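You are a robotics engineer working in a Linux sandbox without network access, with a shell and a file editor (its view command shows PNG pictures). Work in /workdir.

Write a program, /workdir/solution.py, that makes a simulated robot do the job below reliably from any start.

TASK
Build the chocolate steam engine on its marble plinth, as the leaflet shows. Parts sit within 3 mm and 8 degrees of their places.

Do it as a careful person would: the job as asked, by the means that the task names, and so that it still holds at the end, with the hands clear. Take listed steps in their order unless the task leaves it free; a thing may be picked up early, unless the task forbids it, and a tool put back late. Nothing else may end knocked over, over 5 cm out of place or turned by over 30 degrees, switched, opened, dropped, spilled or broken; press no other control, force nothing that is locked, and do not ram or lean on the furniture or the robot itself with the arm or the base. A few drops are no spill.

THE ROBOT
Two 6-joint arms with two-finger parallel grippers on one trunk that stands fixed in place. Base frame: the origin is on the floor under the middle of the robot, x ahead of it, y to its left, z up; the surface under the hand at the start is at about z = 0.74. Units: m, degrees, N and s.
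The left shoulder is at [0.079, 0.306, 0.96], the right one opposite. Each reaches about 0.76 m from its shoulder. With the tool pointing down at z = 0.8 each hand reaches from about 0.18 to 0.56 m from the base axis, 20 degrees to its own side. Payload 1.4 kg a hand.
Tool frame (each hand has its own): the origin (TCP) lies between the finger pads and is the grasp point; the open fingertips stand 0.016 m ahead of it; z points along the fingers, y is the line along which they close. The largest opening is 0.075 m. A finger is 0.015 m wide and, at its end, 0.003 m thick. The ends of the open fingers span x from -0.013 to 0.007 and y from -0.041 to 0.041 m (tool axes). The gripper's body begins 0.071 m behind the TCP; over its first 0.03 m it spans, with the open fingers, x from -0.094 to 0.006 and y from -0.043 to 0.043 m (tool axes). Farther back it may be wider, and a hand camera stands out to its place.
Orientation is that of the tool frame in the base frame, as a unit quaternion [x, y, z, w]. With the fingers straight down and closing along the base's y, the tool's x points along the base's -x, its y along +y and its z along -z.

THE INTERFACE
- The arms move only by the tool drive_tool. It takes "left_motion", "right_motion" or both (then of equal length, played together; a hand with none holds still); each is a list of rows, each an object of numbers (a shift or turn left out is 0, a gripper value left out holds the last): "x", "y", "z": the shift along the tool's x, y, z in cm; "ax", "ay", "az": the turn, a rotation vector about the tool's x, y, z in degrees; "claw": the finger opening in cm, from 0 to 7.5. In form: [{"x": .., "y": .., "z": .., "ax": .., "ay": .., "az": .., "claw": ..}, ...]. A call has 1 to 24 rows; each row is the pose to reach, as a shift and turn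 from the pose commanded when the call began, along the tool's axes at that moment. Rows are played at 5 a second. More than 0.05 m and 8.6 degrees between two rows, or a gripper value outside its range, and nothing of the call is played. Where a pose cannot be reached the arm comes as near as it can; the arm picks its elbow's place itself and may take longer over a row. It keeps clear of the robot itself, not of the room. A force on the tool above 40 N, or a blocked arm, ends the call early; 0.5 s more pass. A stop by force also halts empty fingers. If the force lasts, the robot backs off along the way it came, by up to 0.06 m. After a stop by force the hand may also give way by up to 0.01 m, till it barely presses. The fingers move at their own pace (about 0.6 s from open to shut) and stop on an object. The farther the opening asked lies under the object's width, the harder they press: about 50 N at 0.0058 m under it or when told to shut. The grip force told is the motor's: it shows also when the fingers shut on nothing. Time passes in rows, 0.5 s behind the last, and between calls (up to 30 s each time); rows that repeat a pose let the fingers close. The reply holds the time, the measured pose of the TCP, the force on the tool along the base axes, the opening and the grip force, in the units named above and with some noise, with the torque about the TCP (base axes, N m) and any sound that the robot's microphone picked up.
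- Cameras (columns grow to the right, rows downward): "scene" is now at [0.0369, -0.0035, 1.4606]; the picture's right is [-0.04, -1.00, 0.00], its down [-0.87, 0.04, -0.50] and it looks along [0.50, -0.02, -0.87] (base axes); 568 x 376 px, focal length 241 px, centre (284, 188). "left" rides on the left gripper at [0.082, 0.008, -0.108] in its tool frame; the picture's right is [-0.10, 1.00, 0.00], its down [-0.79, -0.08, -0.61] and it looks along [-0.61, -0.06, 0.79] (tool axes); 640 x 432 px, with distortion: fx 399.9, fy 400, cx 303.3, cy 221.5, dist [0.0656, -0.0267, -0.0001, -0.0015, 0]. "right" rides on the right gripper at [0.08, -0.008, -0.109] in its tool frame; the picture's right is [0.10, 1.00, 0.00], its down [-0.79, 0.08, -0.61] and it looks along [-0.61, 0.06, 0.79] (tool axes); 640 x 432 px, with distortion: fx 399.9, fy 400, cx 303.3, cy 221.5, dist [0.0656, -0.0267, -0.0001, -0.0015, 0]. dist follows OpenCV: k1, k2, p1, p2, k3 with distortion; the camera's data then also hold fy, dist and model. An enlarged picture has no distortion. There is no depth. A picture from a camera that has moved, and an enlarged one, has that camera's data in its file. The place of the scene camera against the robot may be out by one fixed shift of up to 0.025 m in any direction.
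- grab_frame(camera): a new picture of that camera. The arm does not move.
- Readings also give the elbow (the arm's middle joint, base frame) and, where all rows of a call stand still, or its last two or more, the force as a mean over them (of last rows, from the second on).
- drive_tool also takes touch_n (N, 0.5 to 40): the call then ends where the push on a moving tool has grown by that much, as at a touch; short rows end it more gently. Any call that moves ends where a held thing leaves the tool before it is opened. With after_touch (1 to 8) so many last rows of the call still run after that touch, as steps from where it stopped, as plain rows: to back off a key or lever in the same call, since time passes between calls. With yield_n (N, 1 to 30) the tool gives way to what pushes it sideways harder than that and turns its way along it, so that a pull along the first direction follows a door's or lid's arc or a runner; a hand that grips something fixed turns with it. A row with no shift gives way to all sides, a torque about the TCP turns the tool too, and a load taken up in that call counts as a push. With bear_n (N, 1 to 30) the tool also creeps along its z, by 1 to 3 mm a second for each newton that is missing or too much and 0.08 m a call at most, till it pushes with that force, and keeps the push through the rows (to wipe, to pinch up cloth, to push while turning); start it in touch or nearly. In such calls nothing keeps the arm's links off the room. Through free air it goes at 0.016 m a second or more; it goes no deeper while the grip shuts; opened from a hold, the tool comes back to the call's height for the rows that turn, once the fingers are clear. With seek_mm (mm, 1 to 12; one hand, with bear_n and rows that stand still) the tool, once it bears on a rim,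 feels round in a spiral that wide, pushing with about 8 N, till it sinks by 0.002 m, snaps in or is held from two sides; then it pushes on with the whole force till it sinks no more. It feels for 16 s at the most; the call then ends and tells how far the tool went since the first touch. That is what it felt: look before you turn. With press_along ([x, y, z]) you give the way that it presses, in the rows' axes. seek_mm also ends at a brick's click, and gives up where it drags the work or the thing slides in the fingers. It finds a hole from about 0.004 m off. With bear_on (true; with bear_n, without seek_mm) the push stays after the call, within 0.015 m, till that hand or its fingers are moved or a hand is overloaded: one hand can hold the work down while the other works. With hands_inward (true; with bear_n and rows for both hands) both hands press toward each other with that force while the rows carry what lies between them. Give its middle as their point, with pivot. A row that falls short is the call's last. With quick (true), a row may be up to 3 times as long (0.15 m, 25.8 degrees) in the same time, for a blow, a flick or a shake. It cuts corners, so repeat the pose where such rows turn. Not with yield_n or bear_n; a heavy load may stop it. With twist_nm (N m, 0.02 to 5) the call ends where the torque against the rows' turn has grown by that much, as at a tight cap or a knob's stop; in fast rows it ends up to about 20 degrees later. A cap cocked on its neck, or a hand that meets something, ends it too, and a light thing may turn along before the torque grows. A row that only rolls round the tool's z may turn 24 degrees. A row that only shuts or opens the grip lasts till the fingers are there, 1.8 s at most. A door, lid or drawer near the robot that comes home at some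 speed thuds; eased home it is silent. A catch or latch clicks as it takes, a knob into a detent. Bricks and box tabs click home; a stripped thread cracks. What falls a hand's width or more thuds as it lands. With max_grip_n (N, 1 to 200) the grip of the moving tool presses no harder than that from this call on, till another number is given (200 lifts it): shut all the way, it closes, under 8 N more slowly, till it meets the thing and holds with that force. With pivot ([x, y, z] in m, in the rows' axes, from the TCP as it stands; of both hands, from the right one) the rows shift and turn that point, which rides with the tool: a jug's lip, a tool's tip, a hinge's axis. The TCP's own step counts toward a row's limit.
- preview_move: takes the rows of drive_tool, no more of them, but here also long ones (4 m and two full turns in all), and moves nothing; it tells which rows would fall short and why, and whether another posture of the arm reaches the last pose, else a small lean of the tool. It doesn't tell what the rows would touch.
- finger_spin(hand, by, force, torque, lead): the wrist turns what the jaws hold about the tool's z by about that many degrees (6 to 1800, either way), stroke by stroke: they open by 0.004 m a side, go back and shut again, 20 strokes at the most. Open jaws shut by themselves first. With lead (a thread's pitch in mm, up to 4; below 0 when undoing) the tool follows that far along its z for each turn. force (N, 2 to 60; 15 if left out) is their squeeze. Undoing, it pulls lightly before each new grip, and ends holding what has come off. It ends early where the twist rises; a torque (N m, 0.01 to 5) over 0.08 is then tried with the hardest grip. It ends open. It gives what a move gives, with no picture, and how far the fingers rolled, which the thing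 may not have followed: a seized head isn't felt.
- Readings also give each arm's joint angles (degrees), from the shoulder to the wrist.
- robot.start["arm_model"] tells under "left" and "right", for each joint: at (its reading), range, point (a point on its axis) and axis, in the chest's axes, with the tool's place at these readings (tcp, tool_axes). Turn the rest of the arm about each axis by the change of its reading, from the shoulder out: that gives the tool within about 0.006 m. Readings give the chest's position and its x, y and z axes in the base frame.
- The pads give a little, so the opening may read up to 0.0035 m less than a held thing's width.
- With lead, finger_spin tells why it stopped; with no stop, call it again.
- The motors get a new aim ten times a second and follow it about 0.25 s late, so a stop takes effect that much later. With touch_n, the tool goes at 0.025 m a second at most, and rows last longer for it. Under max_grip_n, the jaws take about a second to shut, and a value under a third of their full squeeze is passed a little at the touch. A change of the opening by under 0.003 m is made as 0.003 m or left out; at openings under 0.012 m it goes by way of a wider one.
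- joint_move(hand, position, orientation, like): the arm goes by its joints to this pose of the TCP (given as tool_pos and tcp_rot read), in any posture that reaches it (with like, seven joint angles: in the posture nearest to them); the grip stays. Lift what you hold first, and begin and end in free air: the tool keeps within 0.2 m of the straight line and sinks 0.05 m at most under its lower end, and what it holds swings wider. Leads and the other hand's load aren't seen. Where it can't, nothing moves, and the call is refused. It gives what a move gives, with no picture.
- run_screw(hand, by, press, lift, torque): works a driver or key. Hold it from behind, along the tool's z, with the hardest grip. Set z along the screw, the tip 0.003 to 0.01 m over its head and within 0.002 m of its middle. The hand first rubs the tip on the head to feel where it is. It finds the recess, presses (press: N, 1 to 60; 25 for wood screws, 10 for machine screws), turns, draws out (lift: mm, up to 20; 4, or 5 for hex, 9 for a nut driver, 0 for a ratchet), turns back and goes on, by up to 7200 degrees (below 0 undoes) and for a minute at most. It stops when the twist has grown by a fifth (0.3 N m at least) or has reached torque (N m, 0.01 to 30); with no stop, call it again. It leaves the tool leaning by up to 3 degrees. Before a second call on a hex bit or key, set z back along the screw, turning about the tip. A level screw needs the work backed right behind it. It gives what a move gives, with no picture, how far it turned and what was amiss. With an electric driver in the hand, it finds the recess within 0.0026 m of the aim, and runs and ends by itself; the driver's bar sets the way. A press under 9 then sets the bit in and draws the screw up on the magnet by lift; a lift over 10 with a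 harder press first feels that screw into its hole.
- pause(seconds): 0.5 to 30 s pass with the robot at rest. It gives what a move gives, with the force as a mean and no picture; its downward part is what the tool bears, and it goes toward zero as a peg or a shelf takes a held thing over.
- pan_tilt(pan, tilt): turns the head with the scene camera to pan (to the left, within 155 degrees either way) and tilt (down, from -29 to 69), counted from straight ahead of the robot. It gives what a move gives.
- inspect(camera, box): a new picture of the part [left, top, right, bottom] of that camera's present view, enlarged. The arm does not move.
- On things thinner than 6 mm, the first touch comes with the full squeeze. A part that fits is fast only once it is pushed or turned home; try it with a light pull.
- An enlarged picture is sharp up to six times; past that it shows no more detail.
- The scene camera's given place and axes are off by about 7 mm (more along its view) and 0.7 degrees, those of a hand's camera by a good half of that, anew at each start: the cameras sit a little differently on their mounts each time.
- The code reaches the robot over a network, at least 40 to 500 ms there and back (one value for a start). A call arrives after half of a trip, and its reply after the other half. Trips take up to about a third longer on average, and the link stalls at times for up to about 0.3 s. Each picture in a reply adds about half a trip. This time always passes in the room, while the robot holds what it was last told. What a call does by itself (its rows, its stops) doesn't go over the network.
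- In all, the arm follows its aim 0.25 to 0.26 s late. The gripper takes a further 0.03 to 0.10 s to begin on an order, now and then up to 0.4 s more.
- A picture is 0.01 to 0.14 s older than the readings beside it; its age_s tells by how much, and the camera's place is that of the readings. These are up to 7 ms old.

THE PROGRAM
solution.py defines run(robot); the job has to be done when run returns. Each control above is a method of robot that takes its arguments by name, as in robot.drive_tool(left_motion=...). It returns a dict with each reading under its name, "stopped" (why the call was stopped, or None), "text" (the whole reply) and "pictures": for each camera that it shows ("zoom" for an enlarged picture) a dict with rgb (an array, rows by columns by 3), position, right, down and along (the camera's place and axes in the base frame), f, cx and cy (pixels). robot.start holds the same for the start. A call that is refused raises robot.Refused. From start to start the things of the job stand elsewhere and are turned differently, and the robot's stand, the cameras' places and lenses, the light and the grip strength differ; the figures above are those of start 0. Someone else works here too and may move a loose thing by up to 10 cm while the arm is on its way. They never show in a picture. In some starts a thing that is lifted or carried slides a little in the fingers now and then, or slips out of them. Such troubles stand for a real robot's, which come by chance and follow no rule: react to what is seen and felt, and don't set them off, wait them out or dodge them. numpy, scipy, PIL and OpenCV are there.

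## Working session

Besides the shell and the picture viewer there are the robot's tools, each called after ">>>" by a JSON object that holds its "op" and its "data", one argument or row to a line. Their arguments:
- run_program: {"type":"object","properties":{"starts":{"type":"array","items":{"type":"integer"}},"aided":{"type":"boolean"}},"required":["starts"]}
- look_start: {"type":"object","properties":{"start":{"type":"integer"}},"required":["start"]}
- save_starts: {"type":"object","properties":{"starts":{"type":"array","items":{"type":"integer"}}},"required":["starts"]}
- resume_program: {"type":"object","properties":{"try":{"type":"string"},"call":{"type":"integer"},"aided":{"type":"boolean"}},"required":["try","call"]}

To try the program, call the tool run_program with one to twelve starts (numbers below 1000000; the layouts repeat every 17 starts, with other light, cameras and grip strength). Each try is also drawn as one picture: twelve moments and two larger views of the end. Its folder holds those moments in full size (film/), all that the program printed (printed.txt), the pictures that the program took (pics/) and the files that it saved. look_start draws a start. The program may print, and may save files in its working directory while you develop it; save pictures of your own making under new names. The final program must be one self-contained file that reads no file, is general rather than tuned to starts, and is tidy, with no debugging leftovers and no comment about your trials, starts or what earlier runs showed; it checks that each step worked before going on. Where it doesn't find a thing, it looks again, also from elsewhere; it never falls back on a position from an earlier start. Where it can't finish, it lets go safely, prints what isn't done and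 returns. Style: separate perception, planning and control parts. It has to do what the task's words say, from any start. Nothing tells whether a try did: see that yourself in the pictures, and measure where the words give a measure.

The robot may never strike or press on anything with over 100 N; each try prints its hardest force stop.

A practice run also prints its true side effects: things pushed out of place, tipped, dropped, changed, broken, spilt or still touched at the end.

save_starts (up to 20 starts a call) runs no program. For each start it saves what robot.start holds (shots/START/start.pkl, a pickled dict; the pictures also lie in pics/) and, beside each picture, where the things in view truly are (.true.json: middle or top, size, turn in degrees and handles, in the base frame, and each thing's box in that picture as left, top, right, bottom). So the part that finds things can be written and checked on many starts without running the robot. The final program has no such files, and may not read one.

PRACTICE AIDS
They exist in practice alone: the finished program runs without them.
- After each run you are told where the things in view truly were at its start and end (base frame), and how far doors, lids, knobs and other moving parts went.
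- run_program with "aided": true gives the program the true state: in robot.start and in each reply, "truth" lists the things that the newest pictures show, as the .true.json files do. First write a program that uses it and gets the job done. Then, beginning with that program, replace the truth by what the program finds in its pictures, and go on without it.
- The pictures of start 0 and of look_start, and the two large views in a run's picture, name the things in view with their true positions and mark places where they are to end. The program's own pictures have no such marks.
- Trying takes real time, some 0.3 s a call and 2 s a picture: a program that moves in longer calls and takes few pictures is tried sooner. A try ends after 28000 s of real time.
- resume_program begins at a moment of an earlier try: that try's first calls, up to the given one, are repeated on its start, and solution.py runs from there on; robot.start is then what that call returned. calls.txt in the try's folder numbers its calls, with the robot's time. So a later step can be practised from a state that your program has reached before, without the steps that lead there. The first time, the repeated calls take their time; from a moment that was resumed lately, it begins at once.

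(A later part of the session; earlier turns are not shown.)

>>> {"op": "run_program", "data": {
  "starts": [17,20,22,23,26,28,29,30]
}}

```text
start 17: the program ran to its end; ended at 1070 s after 726 calls; force stops 0; side effects: none; picture: runs/017_start17/film.png
truly, at the start (base frame, m): marble track plinth middle [0.492, -0.061, 0.774], turned -99.0 degrees; chocolate wheelset middle [0.56, 0.29, 0.763], turned -113.0 degrees; chocolate wheelset middle [0.287, 0.057, 0.757], turned -167.0 degrees; chocolate wheelset middle [0.332, 0.334, 0.757], turned -22.0 degrees; chocolate footplate middle [0.678, 0.377, 0.755], turned -7.0 degrees; chocolate boiler middle [0.669, 0.073, 0.768], turned 153.0 degrees; steam dome middle [0.605, -0.163, 0.751], turned 129.0 degrees; sand dome middle [0.703, -0.018, 0.748], turned -11.0 degrees; chocolate lamp middle [0.379, -0.262, 0.75], turned 96.0 degrees; chocolate cab middle [0.572, -0.379, 0.774], turned 86.0 degrees; cab roof middle [0.675, 0.283, 0.755], turned 143.0 degrees; coal bunker middle [0.513, -0.453, 0.758], turned -93.0 degrees; coal truffle middle [0.346, -0.347, 0.752], turned 6.0 degrees; coal truffle middle [0.464, -0.35, 0.758], turned -68.0 degrees; parts board middle [0.58, -0.345, 0.743], turned -90.0 degrees; parts board middle [0.578, 0.271, 0.745], turned -88.0 degrees
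truly, at the end (base frame, m): marble track plinth middle [0.492, -0.061, 0.774], turned -99.0 degrees; chocolate wheelset middle [0.501, -0.006, 0.782], turned -99.0 degrees; chocolate wheelset middle [0.483, -0.117, 0.782], turned -98.0 degrees; chocolate wheelset middle [0.493, -0.053, 0.782], turned 81.0 degrees; chocolate footplate middle [0.493, -0.057, 0.81], turned -98.0 degrees; chocolate boiler middle [0.497, -0.027, 0.838], turned -98.0 degrees; chocolate funnel middle [0.501, 0.004, 0.876], turned -78.0 degrees; steam dome middle [0.497, -0.024, 0.869], turned -178.0 degrees; sand dome middle [0.493, -0.054, 0.866], turned 18.0 degrees; chocolate lamp middle [0.506, 0.031, 0.82], turned 71.0 degrees; chocolate cab middle [0.487, -0.1, 0.838], turned -98.0 degrees; cab roof middle [0.488, -0.101, 0.869], turned 82.0 degrees; coal bunker middle [0.481, -0.139, 0.822], turned 82.0 degrees; coal truffle middle [0.492, -0.139, 0.835], turned -137.0 degrees; coal truffle middle [0.468, -0.136, 0.835], turned 134.0 degrees
The engine is built.

start 20: the program ran to its end; ended at 1164 s after 825 calls; force stops 0; side effects: none; picture: runs/017_start20/film.png
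truly, at the start (base frame, m): marble track plinth middle [0.401, 0.135, 0.774], turned 7.0 degrees; chocolate wheelset middle [0.489, 0.493, 0.763], turned 154.0 degrees; chocolate wheelset middle [0.485, 0.263, 0.76], turned 144.0 degrees; chocolate wheelset middle [0.684, 0.2, 0.757], turned -56.0 degrees; chocolate footplate middle [0.58, 0.399, 0.755], turned -90.0 degrees; chocolate boiler middle [0.687, 0.098, 0.768], turned 169.0 degrees; chocolate funnel middle [0.353, 0.023, 0.758], turned -106.0 degrees; steam dome middle [0.592, -0.097, 0.757], turned 77.0 degrees; sand dome middle [0.552, -0.016, 0.748], turned -136.0 degrees; chocolate cab middle [0.585, 0.085, 0.768], turned -46.0 degrees; cab roof middle [0.52, 0.577, 0.749], turned 123.0 degrees; coal bunker middle [0.492, -0.089, 0.756], turned -171.0 degrees; coal truffle middle [0.508, 0.018, 0.752], turned 10.0 degrees; coal truffle middle [0.555, -0.184, 0.758], turned -164.0 degrees; parts board middle [0.574, -0.225, 0.743], turned -78.0 degrees; parts board middle [0.58, 0.395, 0.745], turned -90.0 degrees
truly, at the end (base frame, m): marble track plinth middle [0.401, 0.135, 0.774], turned 7.0 degrees; chocolate wheelset middle [0.394, 0.134, 0.782], turned -173.0 degrees; chocolate wheelset middle [0.456, 0.142, 0.782], turned -173.0 degrees; chocolate wheelset middle [0.346, 0.128, 0.782], turned -173.0 degrees; chocolate footplate middle [0.397, 0.134, 0.81], turned 8.0 degrees; chocolate boiler middle [0.367, 0.13, 0.838], turned 7.0 degrees; chocolate funnel middle [0.335, 0.125, 0.876], turned 74.0 degrees; steam dome middle [0.365, 0.129, 0.869], turned 86.0 degrees; sand dome middle [0.394, 0.133, 0.866], turned -119.0 degrees; chocolate lamp middle [0.308, 0.122, 0.82], turned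 -68.0 degrees; chocolate cab middle [0.44, 0.139, 0.838], turned 8.0 degrees; cab roof middle [0.441, 0.139, 0.869], turned 8.0 degrees; coal bunker middle [0.479, 0.146, 0.822], turned -172.0 degrees; coal truffle middle [0.477, 0.158, 0.835], turned 64.0 degrees; coal truffle middle [0.48, 0.134, 0.835], turned 98.0 degrees
Trouble: the wheelset has slipped out of the fingers.
The engine is built.

start 22: the program ran to its end; ended at 463 s after 361 calls; force stops 0; side effects: none; picture: runs/017_start22/film.png
truly, at the start (base frame, m): marble track plinth middle [0.497, -0.054, 0.774], turned -92.0 degrees; chocolate wheelset middle [0.337, 0.015, 0.757], turned -161.0 degrees; chocolate wheelset middle [0.417, 0.128, 0.76], turned -81.0 degrees; chocolate wheelset middle [0.36, 0.334, 0.763], turned -173.0 degrees; chocolate footplate middle [0.607, 0.436, 0.754], turned -8.0 degrees; chocolate funnel middle [0.401, -0.391, 0.764], turned 41.0 degrees; steam dome middle [0.385, -0.052, 0.751], turned 143.0 degrees; sand dome middle [0.459, -0.256, 0.754], turned 17.0 degrees; chocolate lamp middle [0.528, -0.268, 0.756], turned -126.0 degrees; chocolate cab middle [0.637, -0.141, 0.768], turned -92.0 degrees; cab roof middle [0.613, 0.044, 0.749], turned -8.0 degrees; coal bunker middle [0.596, -0.353, 0.758], turned 33.0 degrees; coal truffle middle [0.54, -0.471, 0.758], turned -77.0 degrees; coal truffle middle [0.549, -0.525, 0.758], turned 173.0 degrees; parts board middle [0.469, -0.381, 0.743], turned -108.0 degrees; parts board middle [0.494, 0.281, 0.745], turned -77.0 degrees
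truly, at the end (base frame, m): marble track plinth middle [0.497, -0.054, 0.774], turned -92.0 degrees; chocolate wheelset middle [0.494, -0.109, 0.782], turned -92.0 degrees; chocolate wheelset middle [0.5, 0.002, 0.782], turned -92.0 degrees; chocolate wheelset middle [0.497, -0.046, 0.782], turned 87.0 degrees; chocolate footplate middle [0.641, 0.489, 0.749], turned -11.0 degrees; chocolate boiler middle [0.639, 0.309, 0.772], turned 146.0 degrees; chocolate funnel middle [0.401, -0.391, 0.764], turned 41.0 degrees; steam dome middle [0.385, -0.052, 0.751], turned 143.0 degrees; sand dome middle [0.459, -0.256, 0.754], turned 17.0 degrees; chocolate lamp middle [0.528, -0.268, 0.756], turned -126.0 degrees; chocolate cab middle [0.637, -0.141, 0.768], turned -92.0 degrees; cab roof middle [0.613, 0.044, 0.749], turned -8.0 degrees; coal bunker middle [0.596, -0.353, 0.758], turned 33.0 degrees; coal truffle middle [0.54, -0.471, 0.758], turned -77.0 degrees; coal truffle middle [0.549, -0.525, 0.758], turned 173.0 degrees
Trouble: the footplate doesn't go into its place.
Trouble: the grasp was of no use.
Trouble: there is no way to take the footplate to its place.
Trouble: there is no footplate that can be taken to its place.
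Not in place: footplate, boiler, bunker, cab, lamp, funnel, steam dome, sand dome, truffle, truffle, roof.

start 23: the program ran to its end; ended at 1067 s after 822 calls; force stops 0; side effects: none; picture: runs/017_start23/film.png
truly, at the start (base frame, m): marble track plinth middle [0.472, 0.061, 0.774], turned -6.0 degrees; chocolate wheelset middle [0.294, 0.486, 0.757], turned -156.0 degrees; chocolate wheelset middle [0.483, 0.19, 0.76], turned -170.0 degrees; chocolate wheelset middle [0.355, 0.205, 0.757], turned 105.0 degrees; chocolate footplate middle [0.53, 0.349, 0.755], turned -90.0 degrees; chocolate boiler middle [0.388, 0.337, 0.772], turned 110.0 degrees; chocolate funnel middle [0.623, -0.223, 0.764], turned -159.0 degrees; steam dome middle [0.427, -0.407, 0.751], turned 54.0 degrees; sand dome middle [0.448, -0.354, 0.749], turned -169.0 degrees; chocolate lamp middle [0.415, -0.209, 0.756], turned 80.0 degrees; chocolate cab middle [0.549, -0.047, 0.773], turned -76.0 degrees; cab roof middle [0.717, 0.47, 0.749], turned -118.0 degrees; coal bunker middle [0.491, -0.258, 0.758], turned -164.0 degrees; coal truffle middle [0.521, -0.125, 0.758], turned -60.0 degrees; parts board middle [0.539, -0.193, 0.743], turned -85.0 degrees; parts board middle [0.53, 0.345, 0.745], turned -90.0 degrees
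truly, at the end (base frame, m): marble track plinth middle [0.472, 0.061, 0.774], turned -6.0 degrees; chocolate wheelset middle [0.527, 0.056, 0.782], turned 173.0 degrees; chocolate wheelset middle [0.416, 0.066, 0.782], turned 174.0 degrees; chocolate wheelset middle [0.464, 0.062, 0.782], turned 174.0 degrees; chocolate footplate middle [0.467, 0.061, 0.81], turned -6.0 degrees; chocolate boiler middle [0.437, 0.064, 0.838], turned -5.0 degrees; chocolate funnel middle [0.405, 0.067, 0.876], turned -150.0 degrees; steam dome middle [0.434, 0.064, 0.869], turned 78.0 degrees; sand dome middle [0.464, 0.062, 0.866], turned -30.0 degrees; chocolate lamp middle [0.379, 0.07, 0.82], turned -59.0 degrees; chocolate cab middle [0.509, 0.058, 0.838], turned -6.0 degrees; cab roof middle [0.737, 0.489, 0.749], turned -124.0 degrees; coal bunker middle [0.55, 0.053, 0.822], turned -6.0 degrees
Trouble: the wheelset has slipped out of the fingers.
Trouble: the footplate has slipped out of the fingers.
Trouble: the fingers have not closed squarely on the roof.
Trouble: there is no roof that can be taken to its place.
Not in place: roof.

start 26: the program ran to its end; ended at 1075 s after 749 calls; force stops 0; side effects: none; picture: runs/017_start26/film.png
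truly, at the start (base frame, m): marble track plinth middle [0.393, 0.166, 0.774], turned 6.0 degrees; chocolate wheelset middle [0.737, 0.466, 0.757], turned 117.0 degrees; chocolate wheelset middle [0.422, 0.483, 0.763], turned -5.0 degrees; chocolate wheelset middle [0.404, 0.321, 0.76], turned -90.0 degrees; chocolate footplate middle [0.534, 0.437, 0.755], turned -83.0 degrees; chocolate boiler middle [0.581, 0.136, 0.768], turned 93.0 degrees; chocolate funnel middle [0.47, -0.275, 0.764], turned 60.0 degrees; steam dome middle [0.728, -0.137, 0.751], turned 49.0 degrees; sand dome middle [0.372, -0.216, 0.751], turned 23.0 degrees; chocolate lamp middle [0.451, -0.027, 0.75], turned -164.0 degrees; chocolate cab middle [0.472, 0.04, 0.768], turned 39.0 degrees; cab roof middle [0.638, 0.452, 0.755], turned -78.0 degrees; coal bunker middle [0.453, -0.123, 0.758], turned -175.0 degrees; coal truffle middle [0.552, -0.005, 0.752], turned 85.0 degrees; coal truffle middle [0.442, -0.344, 0.758], turned -95.0 degrees; parts board middle [0.505, -0.244, 0.743], turned -91.0 degrees
truly, at the end (base frame, m): marble track plinth middle [0.393, 0.166, 0.774], turned 6.0 degrees; chocolate wheelset middle [0.338, 0.16, 0.782], turned 6.0 degrees; chocolate wheelset middle [0.449, 0.172, 0.782], turned 6.0 degrees; chocolate footplate middle [0.389, 0.165, 0.81], turned 6.0 degrees; chocolate boiler middle [0.359, 0.162, 0.838], turned 6.0 degrees; chocolate funnel middle [0.327, 0.159, 0.876], turned 82.0 degrees; sand dome middle [0.387, 0.165, 0.866], turned 6.0 degrees; chocolate lamp middle [0.301, 0.156, 0.82], turned -10.0 degrees; chocolate cab middle [0.432, 0.17, 0.838], turned -174.0 degrees; cab roof middle [0.638, 0.452, 0.755], turned -78.0 degrees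; coal bunker middle [0.471, 0.175, 0.822], turned -174.0 degrees; coal truffle middle [0.442, -0.344, 0.758], turned -95.0 degrees
Trouble: the wheelset doesn't go into its place.
Trouble: the fingers have not closed squarely on the sand dome.
Trouble: the sand dome has slipped out of the fingers.
Trouble: there is no steam dome that can be taken to its place.
Not in place: steam dome, truffle, truffle, roof.

start 28: the program ran to its end; ended at 1001 s after 775 calls; force stops 0; side effects: none; picture: runs/017_start28/film.png
truly, at the start (base frame, m): marble track plinth middle [0.399, 0.14, 0.774], turned -121.0 degrees; chocolate wheelset middle [0.309, 0.476, 0.757], turned -120.0 degrees; chocolate wheelset middle [0.631, 0.397, 0.763], turned 81.0 degrees; chocolate wheelset middle [0.633, 0.227, 0.757], turned 157.0 degrees; chocolate footplate middle [0.533, 0.436, 0.755], turned -91.0 degrees; chocolate boiler middle [0.688, 0.514, 0.772], turned 157.0 degrees; chocolate funnel middle [0.47, -0.151, 0.764], turned -169.0 degrees; steam dome middle [0.503, -0.27, 0.757], turned 38.0 degrees; sand dome middle [0.335, -0.13, 0.748], turned -164.0 degrees; chocolate lamp middle [0.345, -0.054, 0.75], turned 158.0 degrees; chocolate cab middle [0.54, -0.129, 0.774], turned -102.0 degrees; cab roof middle [0.708, 0.361, 0.749], turned -166.0 degrees; coal bunker middle [0.406, -0.198, 0.758], turned -88.0 degrees; coal truffle middle [0.382, -0.079, 0.749], turned 83.0 degrees; coal truffle middle [0.585, 0.042, 0.752], turned 55.0 degrees; parts board middle [0.53, -0.145, 0.743], turned -90.0 degrees
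truly, at the end (base frame, m): marble track plinth middle [0.399, 0.14, 0.774], turned -121.0 degrees; chocolate wheelset middle [0.404, 0.148, 0.782], turned 59.0 degrees; chocolate wheelset middle [0.369, 0.093, 0.782], turned 58.0 degrees; chocolate wheelset middle [0.429, 0.189, 0.782], turned 59.0 degrees; chocolate footplate middle [0.401, 0.144, 0.81], turned -122.0 degrees; chocolate boiler middle [0.418, 0.17, 0.838], turned -123.0 degrees; chocolate funnel middle [0.436, 0.197, 0.876], turned -154.0 degrees; steam dome middle [0.419, 0.172, 0.869], turned 64.0 degrees; sand dome middle [0.403, 0.148, 0.866], turned -151.0 degrees; chocolate lamp middle [0.448, 0.219, 0.82], turned -39.0 degrees; chocolate cab middle [0.379, 0.108, 0.838], turned -122.0 degrees; cab roof middle [0.38, 0.108, 0.869], turned -122.0 degrees; coal bunker middle [0.357, 0.073, 0.822], turned -122.0 degrees; coal truffle middle [0.346, 0.079, 0.835], turned -87.0 degrees; coal truffle middle [0.366, 0.066, 0.835], turned 143.0 degrees
Trouble: the right arm doesn't get where it should.
The engine is built.

start 29: the program ran to its end; ended at 619 s after 456 calls; force stops 0; side effects: none; picture: runs/017_start29/film.png
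truly, at the start (base frame, m): marble track plinth middle [0.355, 0.141, 0.774], turned -96.0 degrees; chocolate wheelset middle [0.466, 0.627, 0.757], turned -146.0 degrees; chocolate wheelset middle [0.632, 0.316, 0.76], turned -151.0 degrees; chocolate wheelset middle [0.393, 0.577, 0.76], turned 94.0 degrees; chocolate footplate middle [0.662, 0.477, 0.755], turned 11.0 degrees; chocolate boiler middle [0.334, 0.351, 0.768], turned -122.0 degrees; chocolate funnel middle [0.525, -0.05, 0.764], turned -123.0 degrees; steam dome middle [0.403, -0.106, 0.757], turned -87.0 degrees; chocolate lamp middle [0.506, -0.204, 0.756], turned 0.0 degrees; chocolate cab middle [0.511, 0.092, 0.768], turned 52.0 degrees; cab roof middle [0.608, 0.167, 0.749], turned 112.0 degrees; coal bunker middle [0.522, -0.284, 0.758], turned -89.0 degrees; coal truffle middle [0.643, -0.253, 0.752], turned -86.0 degrees; coal truffle middle [0.353, -0.269, 0.758], turned -37.0 degrees; parts board middle [0.462, -0.185, 0.743], turned -88.0 degrees; parts board middle [0.53, 0.445, 0.745], turned -90.0 degrees
truly, at the end (base frame, m): marble track plinth middle [0.355, 0.141, 0.774], turned -96.0 degrees; chocolate wheelset middle [0.349, 0.086, 0.782], turned 84.0 degrees; chocolate wheelset middle [0.36, 0.197, 0.782], turned 84.0 degrees; chocolate wheelset middle [0.356, 0.149, 0.782], turned -96.0 degrees; chocolate footplate middle [0.351, 0.147, 0.814], turned -104.0 degrees; chocolate boiler middle [0.359, 0.178, 0.839], turned -104.0 degrees; chocolate funnel middle [0.525, -0.05, 0.764], turned -123.0 degrees; steam dome middle [0.403, -0.106, 0.757], turned -87.0 degrees; chocolate cab middle [0.341, 0.109, 0.848], turned -104.0 degrees; cab roof middle [0.608, 0.167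, 0.749], turned 112.0 degrees; coal bunker middle [0.332, 0.068, 0.837], turned 76.0 degrees; coal truffle middle [0.643, -0.253, 0.752], turned -86.0 degrees; coal truffle middle [0.353, -0.269, 0.758], turned -37.0 degrees
Trouble: the lamp has slipped out of the fingers.
Trouble: the engine is not where it was.
Trouble: the boiler doesn't sit in its place.
Trouble: the engine is not where it was.
Not in place: boiler, lamp, funnel, steam dome, sand dome, truffle, truffle, roof.

start 30: the program ran to its end; ended at 1428 s after 869 calls; force stops 0; side effects: none; picture: runs/017_start30/film.png
truly, at the start (base frame, m): marble track plinth middle [0.382, 0.053, 0.774], turned -4.0 degrees; chocolate wheelset middle [0.362, 0.506, 0.757], turned 59.0 degrees; chocolate wheelset middle [0.521, 0.217, 0.76], turned -29.0 degrees; chocolate wheelset middle [0.721, 0.374, 0.757], turned -65.0 degrees; chocolate footplate middle [0.295, 0.272, 0.749], turned 80.0 degrees; chocolate boiler middle [0.536, 0.395, 0.774], turned -21.0 degrees; chocolate funnel middle [0.509, -0.272, 0.764], turned 129.0 degrees; steam dome middle [0.646, 0.047, 0.751], turned -159.0 degrees; sand dome middle [0.493, -0.38, 0.754], turned -51.0 degrees; chocolate lamp middle [0.473, -0.165, 0.756], turned -4.0 degrees; chocolate cab middle [0.398, -0.323, 0.774], turned -44.0 degrees; cab roof middle [0.61, 0.133, 0.749], turned -71.0 degrees; coal bunker middle [0.65, -0.415, 0.755], turned -31.0 degrees; coal truffle middle [0.428, -0.374, 0.758], turned 143.0 degrees; coal truffle middle [0.72, -0.191, 0.752], turned -31.0 degrees; parts board middle [0.53, 0.345, 0.745], turned -90.0 degrees
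truly, at the end (base frame, m): marble track plinth middle [0.382, 0.053, 0.774], turned -4.0 degrees; chocolate wheelset middle [0.439, 0.049, 0.782], turned -4.0 degrees; chocolate wheelset middle [0.326, 0.056, 0.782], turned -4.0 degrees; chocolate wheelset middle [0.374, 0.054, 0.782], turned 176.0 degrees; chocolate footplate middle [0.379, 0.053, 0.81], turned -5.0 degrees; chocolate boiler middle [0.349, 0.055, 0.838], turned -5.0 degrees; chocolate funnel middle [0.317, 0.059, 0.876], turned -178.0 degrees; steam dome middle [0.347, 0.056, 0.869], turned -134.0 degrees; sand dome middle [0.375, 0.052, 0.866], turned -147.0 degrees; chocolate lamp middle [0.29, 0.06, 0.82], turned -126.0 degrees; chocolate cab middle [0.421, 0.049, 0.838], turned -5.0 degrees; cab roof middle [0.421, 0.049, 0.869], turned -5.0 degrees; coal bunker middle [0.461, 0.045, 0.822], turned -5.0 degrees; coal truffle middle [0.46, 0.034, 0.835], turned 153.0 degrees; coal truffle middle [0.461, 0.056, 0.835], turned 55.0 degrees
Trouble: the wheelset doesn't go into its place.
Trouble: the wheelset doesn't go into its place.
The engine is built.
```

```bash
cd /workdir && ls && wc -l src/*.py && cat L.sh brief.sh && ls runs | tail -20
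```

```text
L.sh
adjust.py
brief.sh
build.py
colfit.py
dev.py
dimfit.py
dims.json
dry.sh
ed.py
exp
finger.json
grid.py
lib.py
models0.py
mont.py
old
pics
rec.py
runs
shots
show.py
sim.py
solution.py
src
start0
tmp
    86 src/10_geometry.py
    64 src/20_kinematics.py
   164 src/30_solids.py
   268 src/40_catalogue.py
   178 src/50_pictures.py
   182 src/52_fitting.py
   155 src/54_finding.py
   295 src/56_scene.py
   300 src/60_grasping.py
    74 src/62_paths.py
   228 src/70_control.py
   404 src/80_task.py
  2398 total
L () 
{ 
    awk -F'[][]' -v a=$2 -v b=$3 '$2+0>=a && $2+0<=b' runs/$1/log.txt | cut -c1-140 | grep -E "${4:-look|LOWER|SEAT|PLAN|CLOSE}";
    echo
}
#!/bin/bash
# brief.sh RUN [pattern]
for d in /workdir/runs/$1*; do echo "== $(basename $d)"; grep -E "${2:-TROUBLE|SEATED|LOWERED|PRESS|STOP|SOUND|CRASH|END|SURVEY}" $d/log.txt | cut -c1-${3:-150}; done
014_start14
014_start2
015_start14
015_start2
016_start0
016_start11
016_start12
016_start13
016_start3
016_start5
016_start6
016_start9
017_start17
017_start20
017_start22
017_start23
017_start26
017_start28
017_start29
017_start30
```

```bash
cd /workdir && cat src/80_task.py
```

```text
# ======================================================================================
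# The job: watching
# ======================================================================================

class Watcher:
    """Keeps the scene, and the arms' models, true to what the cameras see."""

    def __init__(self, scene, head, arms):
        self.scene, self.head, self.arms = scene, head, arms

    def look(self, arm, focus, doubtful=None):
        """Locate the arm, and what it holds, from a picture; gives the view and, if it holds good, the fit."""
        view = arm.view(focus)
        fit = locate_camera(view, self.scene.things, doubtful)
        good = fit and fit.overall_support(fit.edges)[0] > 0.5
        if good:
            arm.model.learn(view.camera, fit.spread(view.camera))
        if fit:
            fit.undo([t for t in fit.edges if fit.support(t)[0] < 0.5 or t.kind in FIXTURES] if good else fit.slots)
        self.scene.reseat()
        if arm.held:
            locate_held(view, arm.held, arm.model.mount, self.scene.things)
        return view, fit if good else None

    def look_at_engine(self, arm, focus):
        """Look, and make sure that the engine stands where it did."""
        view, fit = self.look(arm, focus)
        share, count = (fit or Fit(view, self.scene.things, self.scene.engine(), [], reaches=[1.2 * MM])).overall_support(
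            self.scene.engine())
        if share < 0.35 and count > 2 * FEW_EDGES:
            raise SceneChanged("the engine is not where it was")
        return view

    def look_round(self, arm, thing):
        """Views of a part whose pose is in doubt: from where the hand is, and then from other sides."""
        yield self.look(arm, thing.centre, thing)[0]
        things = self.scene.things
        for goal in viewpoints(arm.model, thing.centre, 0.23, things + [TRUNK], 3, 45 * MM, self.scene.without(thing)):
            arm.travel(goal, things, margin=30 * MM)
            yield self.look(arm, thing.centre, thing)[0]

    def identify(self, arm, thing):
        """Look at a loose part with an open mind, till it is plain how it lies; it may also have been moved."""
        others, earlier, seen = self.scene.without(thing), [], False
        for view in self.look_round(arm, thing):
            finder = Finder(view, thing.kind, others)
            merits = finder.candidates([view.project(thing.centre)], rival=thing, most=10) or finder.candidates()
            for guess in merits:
                merits[guess] *= np.prod([borne_out(old, guess, others) for old in earlier])
            earlier.append(view)
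            if merits:
                best, seen = max(merits, key=merits.get), True
                thing.pose = thing.kind.nearest_twin(best.pose, thing.pose)
                thing.spread = resting_spread(thing, 2 * MM, 3 * DEG, tilt=2 * DEG)
                plain = all(alike(guess, best) or merit < 0.8 * merits[best] for guess, merit in merits.items())
                if plain and borne_out(view, best, others) > 0.55:
                    return
            elif not seen and len(earlier) > 1:
                break
        if not seen:
            self.scene.things.remove(thing)
            raise SceneChanged(f"the {thing.kind.name} is not where it was")

    def check_seat(self, arm, thing, seat):
        """Count a part as seated unless the pictures show otherwise; then it is loose again or, if it is gone, missing."""
        verdicts, seen = [], False
        for view in self.look_round(arm, thing):
            verdict, T = judge_seating(view, thing, self.scene.seat_pose(seat), self.scene.without(thing))
            verdicts.append(verdict)
            if T is not None:
                thing.pose, seen = T, True
            if verdicts.count(True) > verdicts.count(False) or verdicts.count(False) > verdicts.count(True) + 1:
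                break
        if verdicts.count(True) >= verdicts.count(False):
            thing.seat, thing.spread = seat, SEATED_SPREAD
            return self.scene.reseat()
        thing.seat, thing.spread = None, level_spread(thing.pose, 2 * MM, 2 * MM, 3 * DEG, 3 * DEG)
        if not seen:
            self.scene.things.remove(thing)
        raise Trouble(f"the {thing.kind.name} doesn't sit in its place")

    def inspect_engine(self, arm):
        """Look the engine over from three sides, and more closely at each part that seems out of place."""
        target, parts = self.scene.first(PLINTH).centre + 50 * MM * Z, self.scene.engine()[1:]
        verdicts = {thing: [] for thing in parts if not self.scene.is_covered(thing)}
        for goal in viewpoints(arm.model, target, 0.28, self.scene.things + [TRUNK], 3, 50 * MM):
            arm.travel(goal, self.scene.things, margin=40 * MM)
            view = self.look_at_engine(arm, target)
            for thing, said in verdicts.items():
                said.append(judge_seating(view, thing, self.scene.seat_pose(thing.seat), self.scene.without(thing))[0])
        for thing, said in verdicts.items():
            if said.count(False) > said.count(True):
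                self.check_seat(arm, thing, thing.seat)

    def follow(self, arm, thing):
        """Refine where a part is that should not have moved; tells whether it is still there."""
        view, fit = self.look(arm, thing.centre)
        share, count = fit.support(thing) if fit and thing in fit.edges else (0, FEW_EDGES)
        if share < 0.5 and count >= FEW_EDGES:
            believed = thing.pose
            share, count = locate_body(view, thing, self.scene.things, [believed], 6 * MM)
            if share < 0.45 or count < FEW_EDGES:
                thing.pose = believed
        return share >= 0.45 or count < FEW_EDGES

    def survey(self):
        """Bring the scene up to date with the scene camera; the arms have to be parked."""
        view = self.head.view()
        if self.scene.first(PLINTH):
            distance = self.scene.relocate_engine(view)
            for arm in self.arms:
                arm.model.shake(min(distance / 2, 4 * MM))
            self.scene.forget_unseen(view)
        else:
            self.scene.things = []
            self.scene.search(view, FIXTURES, True, 15 * MM)
            if not self.scene.first(PLINTH):
                raise Trouble("the plinth is nowhere to be seen")
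            self.scene.level(view)
        self.scene.search(view, FIXTURES + self.not_in_hand(), True)

    def not_in_hand(self):
        return without_each(PARTS, [arm.held.kind for arm in self.arms if arm.held])

    def measure_hand(self, arm):
        """Find how the camera sits on the hand; tells whether it could."""
        if arm.gap < WIDEST - 2 * MM:
            arm.open(WIDEST)
        mount = measure_mount(arm.view(bare=True), arm.gap)
        if mount is not None:
            arm.model.mount, arm.model.mount_measured = mount, True
        return arm.model.mount_measured

    def calibrate(self, arm):
        """Learn the arm's errors by looking at the plinth from several sides."""
        target = self.scene.first(PLINTH).centre
        for goal in viewpoints(arm.model, target, 0.28, self.scene.things + [TRUNK], 3, 70 * MM):
            arm.travel(goal, self.scene.things, margin=60 * MM)
            if not arm.model.mount_measured:
                self.measure_hand(arm)
            self.look_at_engine(arm, target)

    def sweep(self, arm, kind):
        """Search that arm's half of the table for a part with the hand camera."""
        for x, y in itertools.product((0.35, 0.65), ARM_BASE[arm.side][1] + np.array([-0.2, 0, 0.2])):
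            target = np.array([x, y, TABLE_Z])
            for goal in viewpoints(arm.model, target, 0.3, self.scene.things + [TRUNK], 1, 70 * MM):
                arm.travel(goal, self.scene.things, margin=60 * MM)
                self.scene.search(self.look(arm, target)[0], [k for k in self.not_in_hand() if k is kind], True)
            if self.scene.loose(kind):
                return


# ======================================================================================
# The job: building
# ======================================================================================

GUARD_N, PRESS_N = 15, 2.5
MOST_TROUBLES = 16
NUDGES = np.array([(0, 0), (0, 0), (1.8, 0), (-1.8, 0), (0, 1.5), (0, -1.5)]) * MM


class Builder:
    """Builds the engine, part by part, checking each step and starting over on a part where one fails."""

    def __init__(self, robot):
        rig, self.scene = Rig(robot), Scene()
        self.arms = {side: Arm(rig, side) for side in SIDES}
        self.watcher = Watcher(self.scene, Head(rig), list(self.arms.values()))
        self.active, self.origin = None, None
        self.uncalibrated, self.barred, self.inspected = list(self.arms.values()), [], True

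    def use(self, side):
        """Park whichever arm is not that one."""
        for arm in self.arms.values():
            if arm.side != side and np.abs(arm.q - parked(arm.side)).max() > 10 * DEG:
                arm.travel(parked(arm.side), self.scene.things, margin=30 * MM)
        self.active = self.arms.get(side)
        return self.active

    def planner(self, thing):
        seats = [seat for seat in self.scene.open_seats() if seat.kind is thing.kind]
        models = [arm.model for arm in self.arms.values()]
        return TransferPlanner(self.scene, models, thing, seats, self.barred, self.active and self.active.side)

    # ---- taking a part

    def choose(self):
        """A loose part of the present step for which there is a way to its seat, and the first carry of that way."""
        kinds = list(dict.fromkeys(seat.kind for seat in self.scene.open_seats()))
        here = self.active.tool[:3, 3] if self.active else np.zeros(3)
        for kind in kinds:
            for thing in sorted(self.scene.loose(kind), key=lambda t: np.linalg.norm(t.centre - here)):
                if transfer := self.planner(thing).plan():
                    return thing, transfer
        for kind, side in itertools.product(kinds, SIDES):
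            if kind in self.scene.missing(PARTS):
                self.watcher.sweep(self.use(side), kind)
                if kind not in self.scene.missing(PARTS):
                    return self.choose()
        raise Trouble(f"there is no {kinds[0].name} that can be taken to its place")

    def hover_over(self, thing, transfer):
        """Bring a hand over the part, planning anew till what it sees bears the plan out; gives that plan."""
        for attempt in range(5):
            arm, tool = self.use(transfer.side), transfer.taking(thing)
            arm.travel(arm.model.joints(drawn_back(tool, HOVER))[0], self.scene.things, transfer.grasp.opening)
            if attempt == 0 or not self.watcher.follow(arm, thing):
                self.watcher.identify(arm, thing)
            distance, angle = pose_gap(arm.tool, drawn_back(transfer.taking(thing), HOVER))
            if pose_gap(tool, transfer.taking(thing))[1] > 20 * DEG or not self.planner(thing).allows(transfer):
                transfer = self.planner(thing).plan()
                if transfer is None:
                    break
            elif distance < 12 * MM and angle < 10 * DEG:
                return transfer
        raise Trouble(f"there is no way to take the {thing.kind.name} to its place")

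    def close_on(self, arm, thing, transfer):
        """Shut the fingers on the part, anew if the arm gives way as they do."""
        tool = transfer.taking(thing)
        for tries_left in (2, 1, 0):
            arm.settle(tool, 1.5 * MM, 1.5 * MM, turn=3 * DEG, tries=2)
            arm.close(thing.kind.grip_n)
            square = -4.5 * MM < arm.gap - transfer.grasp.width < 2.5 * MM
            if square and (np.abs(arm.miss(tool)[0] @ tool[:3, (0, 2)]).max() < 3 * MM or not tries_left):
                return
            arm.open(transfer.grasp.opening)
            if not square:
                self.barred.append((arm.side, tool))
                raise Trouble(f"the fingers have not closed squarely on the {thing.kind.name}")
            self.watcher.follow(arm, thing)
            tool = transfer.taking(thing)

    def take(self, thing, transfer):
        """Pick a loose part up."""
        transfer = self.hover_over(thing, transfer)
        arm = self.active
        for distance, leeway in ((0.6 * HOVER, 2 * MM), (0, 1 * MM)):
            goal = drawn_back(transfer.taking(thing), distance)
            arm.line(goal, touch_n=GUARD_N)
            arm.settle(goal, leeway, leeway)
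            if not self.watcher.follow(arm, thing):
                raise SceneChanged(f"the {thing.kind.name} has moved")
        self.close_on(arm, thing, transfer)
        self.scene.things.remove(thing)
        self.origin, grip = thing.pose, transfer.grip(thing, arm.tool)
        arm.hold(Held(grip, thing.shape, kind=thing.kind, anchor=grip))
        arm.line(moved(arm.tool, LIFT * Z))
        self.watcher.look(arm, apply(arm.tool, arm.held.centre))

    # ---- leaving a part

    def bring_over(self, arm, goal):
        tool = goal @ inv(arm.held.pose)
        arm.travel(clear_above(arm.model, tool, arm.balls(arm.gap), self.scene.things), self.scene.things)

    def aim(self, arm, goal, height):
        """Hold the part that far over its goal (a function, as it is refined), as nearly as the camera can tell."""
        for _ in range(4):
            tool = moved(goal(), height * Z) @ inv(arm.held.pose)
            if pose_gap(arm.tool, tool)[0] > 4 * MM:
                arm.line(tool, 6 * MM, touch_n=GUARD_N)
            arm.settle(tool, 0.7 * MM, 1.5 * MM, arm.held.pose[:3, 3])
            self.watcher.look_at_engine(arm, goal()[:3, 3])
            offset, angle = arm.held.kind.misfit(arm.tool @ arm.held.pose, goal())
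            if np.linalg.norm(offset[:2]) < 1.1 * MM and angle < 1.5 * DEG:
                return

    def sink(self, arm, goal, height):
        """Let the part down till it is that far over its goal, pressing gently if it sticks; tells whether it got there."""
        tool, foot = moved(goal, height * Z) @ inv(arm.held.pose), arm.held.pose[:3, 3]
        arm.line(tool, 3 * MM, free=False, touch_n=GUARD_N)
        if arm.miss(tool, foot)[0][2] < -2 * MM:
            arm.bear(-PRESS_N)
            arm.bear(arm.held.kind.weight_n)
        return arm.miss(tool, foot)[0][2] > -2.3 * MM

    def lower(self, arm, goal, entry):
        """Let the part down past its guides, which begin that far over its goal; tells whether they have caught it."""
        if entry < 7 * MM or self.sink(arm, goal(), entry - 4.5 * MM):
            self.sink(arm, goal(), -0.3 * MM)
        self.watcher.look_at_engine(arm, goal()[:3, 3])
        offset, angle = arm.held.kind.misfit(arm.tool @ arm.held.pose, goal())
        return np.linalg.norm(offset[:2]) < (2.5 if entry < 5 * MM else 4) * MM and offset[2] < np.clip(entry - 3 * MM, 2.5 * MM, 6 * MM) and angle < 10 * DEG

    def release(self, arm, T):
        """Let go of the part, which is to come to rest at that pose, and draw the hand back; gives the part."""
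        thing = Thing(T, arm.held.shape, level_spread(T, 1.5 * MM, 1.5 * MM, 3 * DEG, 3 * DEG), arm.held.kind)
        arm.bear(0)
        self.scene.things.append(thing)
        arm.open(arm.gap + SPARE_TO_LEAVE + 1 * MM)
        arm.line(drawn_back(arm.tool, HOVER))
        return thing

    def set_aside(self, arm, goal):
        """Put the part in the hand down on the table."""
        self.bring_over(arm, goal)
        for height in (20 * MM, 6 * MM):
            self.watcher.look(arm, goal[:3, 3])
            arm.line(moved(goal, height * Z) @ inv(arm.held.pose), 6 * MM, touch_n=GUARD_N)
        self.watcher.look(arm, goal[:3, 3])
        arm.line(moved(goal, -1.5 * MM * Z) @ inv(arm.held.pose), 3 * MM, free=False, touch_n=GUARD_N)
        self.watcher.identify(arm, self.release(arm, goal))

    def fit(self, arm, seat, goal_now):
        """Put the part in the hand into its seat, at that pose or sliding down from it."""
        relative, nudge = inv(self.scene.seat_pose(seat)) @ goal_now, np.zeros(3)
        entry = max(seat.entry * MM - relative[2, 3], 0)

        def goal():
            return moved(self.scene.seat_pose(seat) @ relative, nudge)

        self.bring_over(arm, goal())
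        self.watcher.look_at_engine(arm, goal()[:3, 3])
        sight = unit((goal()[:3, 3] - (arm.tool @ arm.model.mount)[:3, 3]) * (1, 1, 0))
        for along, across in NUDGES:
            nudge = along * sight + across * np.cross(Z, sight)
            self.aim(arm, goal, entry + 4 * MM)
            if self.lower(arm, goal, entry):
                return self.watcher.check_seat(arm, self.release(arm, moved(goal(), -relative[2, 3] * Z - nudge)), seat)
            height = (arm.tool @ arm.held.pose)[2, 3] - goal()[2, 3]
            arm.line(moved(arm.tool, max(entry + 4 * MM - height, 3 * MM) * Z), 5 * MM)
        self.barred.append((arm.side, goal() @ inv(arm.held.pose)))
        raise Trouble(f"the {seat.kind.name} doesn't go into its place")

    def carry(self, arm):
        """Take the part in the hand to its seat or, for another grasp, to a free place on the table."""
        grasp = Grasp(inv(arm.held.pose), arm.gap + 1 * MM, 0.0)
        transfer = self.planner(arm.held).plan((arm.side, grasp))
        if transfer is None:
            self.barred.append((arm.side, self.origin @ grasp.tool))
            self.set_aside(arm, self.origin)
            raise Trouble("the grasp was of no use")
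        if transfer.seat:
            self.fit(arm, transfer.seat, transfer.goal)
        else:
            self.set_aside(arm, transfer.goal)

    # ---- the whole job

    def near_engine(self):
        """Whether the working hand is close enough to the parts on the engine to have upset one."""
        seated = [t for t in self.scene.things if t.seat]
        return bool(self.active) and any(np.linalg.norm(t.centre - self.active.tool[:3, 3]) < 0.1 for t in seated)

    def advance(self):
        """Do the next thing that the job needs."""
        holding = self.active and self.active.held
        if self.uncalibrated:
            self.watcher.calibrate(self.use(self.uncalibrated[0].side))
            self.uncalibrated.pop(0)
        elif not self.inspected and not holding:
            self.watcher.inspect_engine(self.use("left" if self.scene.first(PLINTH).centre[1] > 0 else "right"))
            self.inspected = True
        else:
            if not holding:
                self.take(*self.choose())
            self.carry(self.active)
            self.inspected = self.inspected and bool(self.scene.open_seats())

    def recover(self, trouble):
        """Get the hand clear after some trouble, and look the table over."""
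        arm = self.active
        if arm and arm.tool[2, 3] < TABLE_Z + 0.2:
            arm.line(moved(arm.tool, 25 * MM * Z) if arm.held else drawn_back(arm.tool, 35 * MM))
        if isinstance(trouble, SceneChanged) or not (arm and arm.held):
            self.use(None)
            self.watcher.survey()
            self.active = arm

    def leave_off(self):
        """Set down what is still in a hand, and get both arms clear."""
        for _ in range(3):
            try:
                if self.active and self.active.held:
                    self.set_aside(self.active, self.origin)
                return self.use(None)
            except Trouble as trouble:
                print(f"Trouble: {trouble}.")

    def build(self):
        for arm in self.arms.values():
            self.watcher.measure_hand(arm)
        pending, troubles = SceneChanged(), 0
        while (self.scene.open_seats() or not self.inspected) and troubles < MOST_TROUBLES:
            try:
                if pending:
                    self.recover(pending)
                    pending = None
                self.advance()
            except Trouble as trouble:
                print(f"Trouble: {trouble}.")
                pending, troubles = trouble, troubles + 1
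                self.inspected = self.inspected and not self.near_engine()
        self.leave_off()
        lacking = [seat.kind.name for seat in SEATS if not self.scene.occupant(seat)]
        print(f"Not in place: {', '.join(lacking)}." if lacking else "The engine is built.")


def run(robot):
    Builder(robot).build()
```

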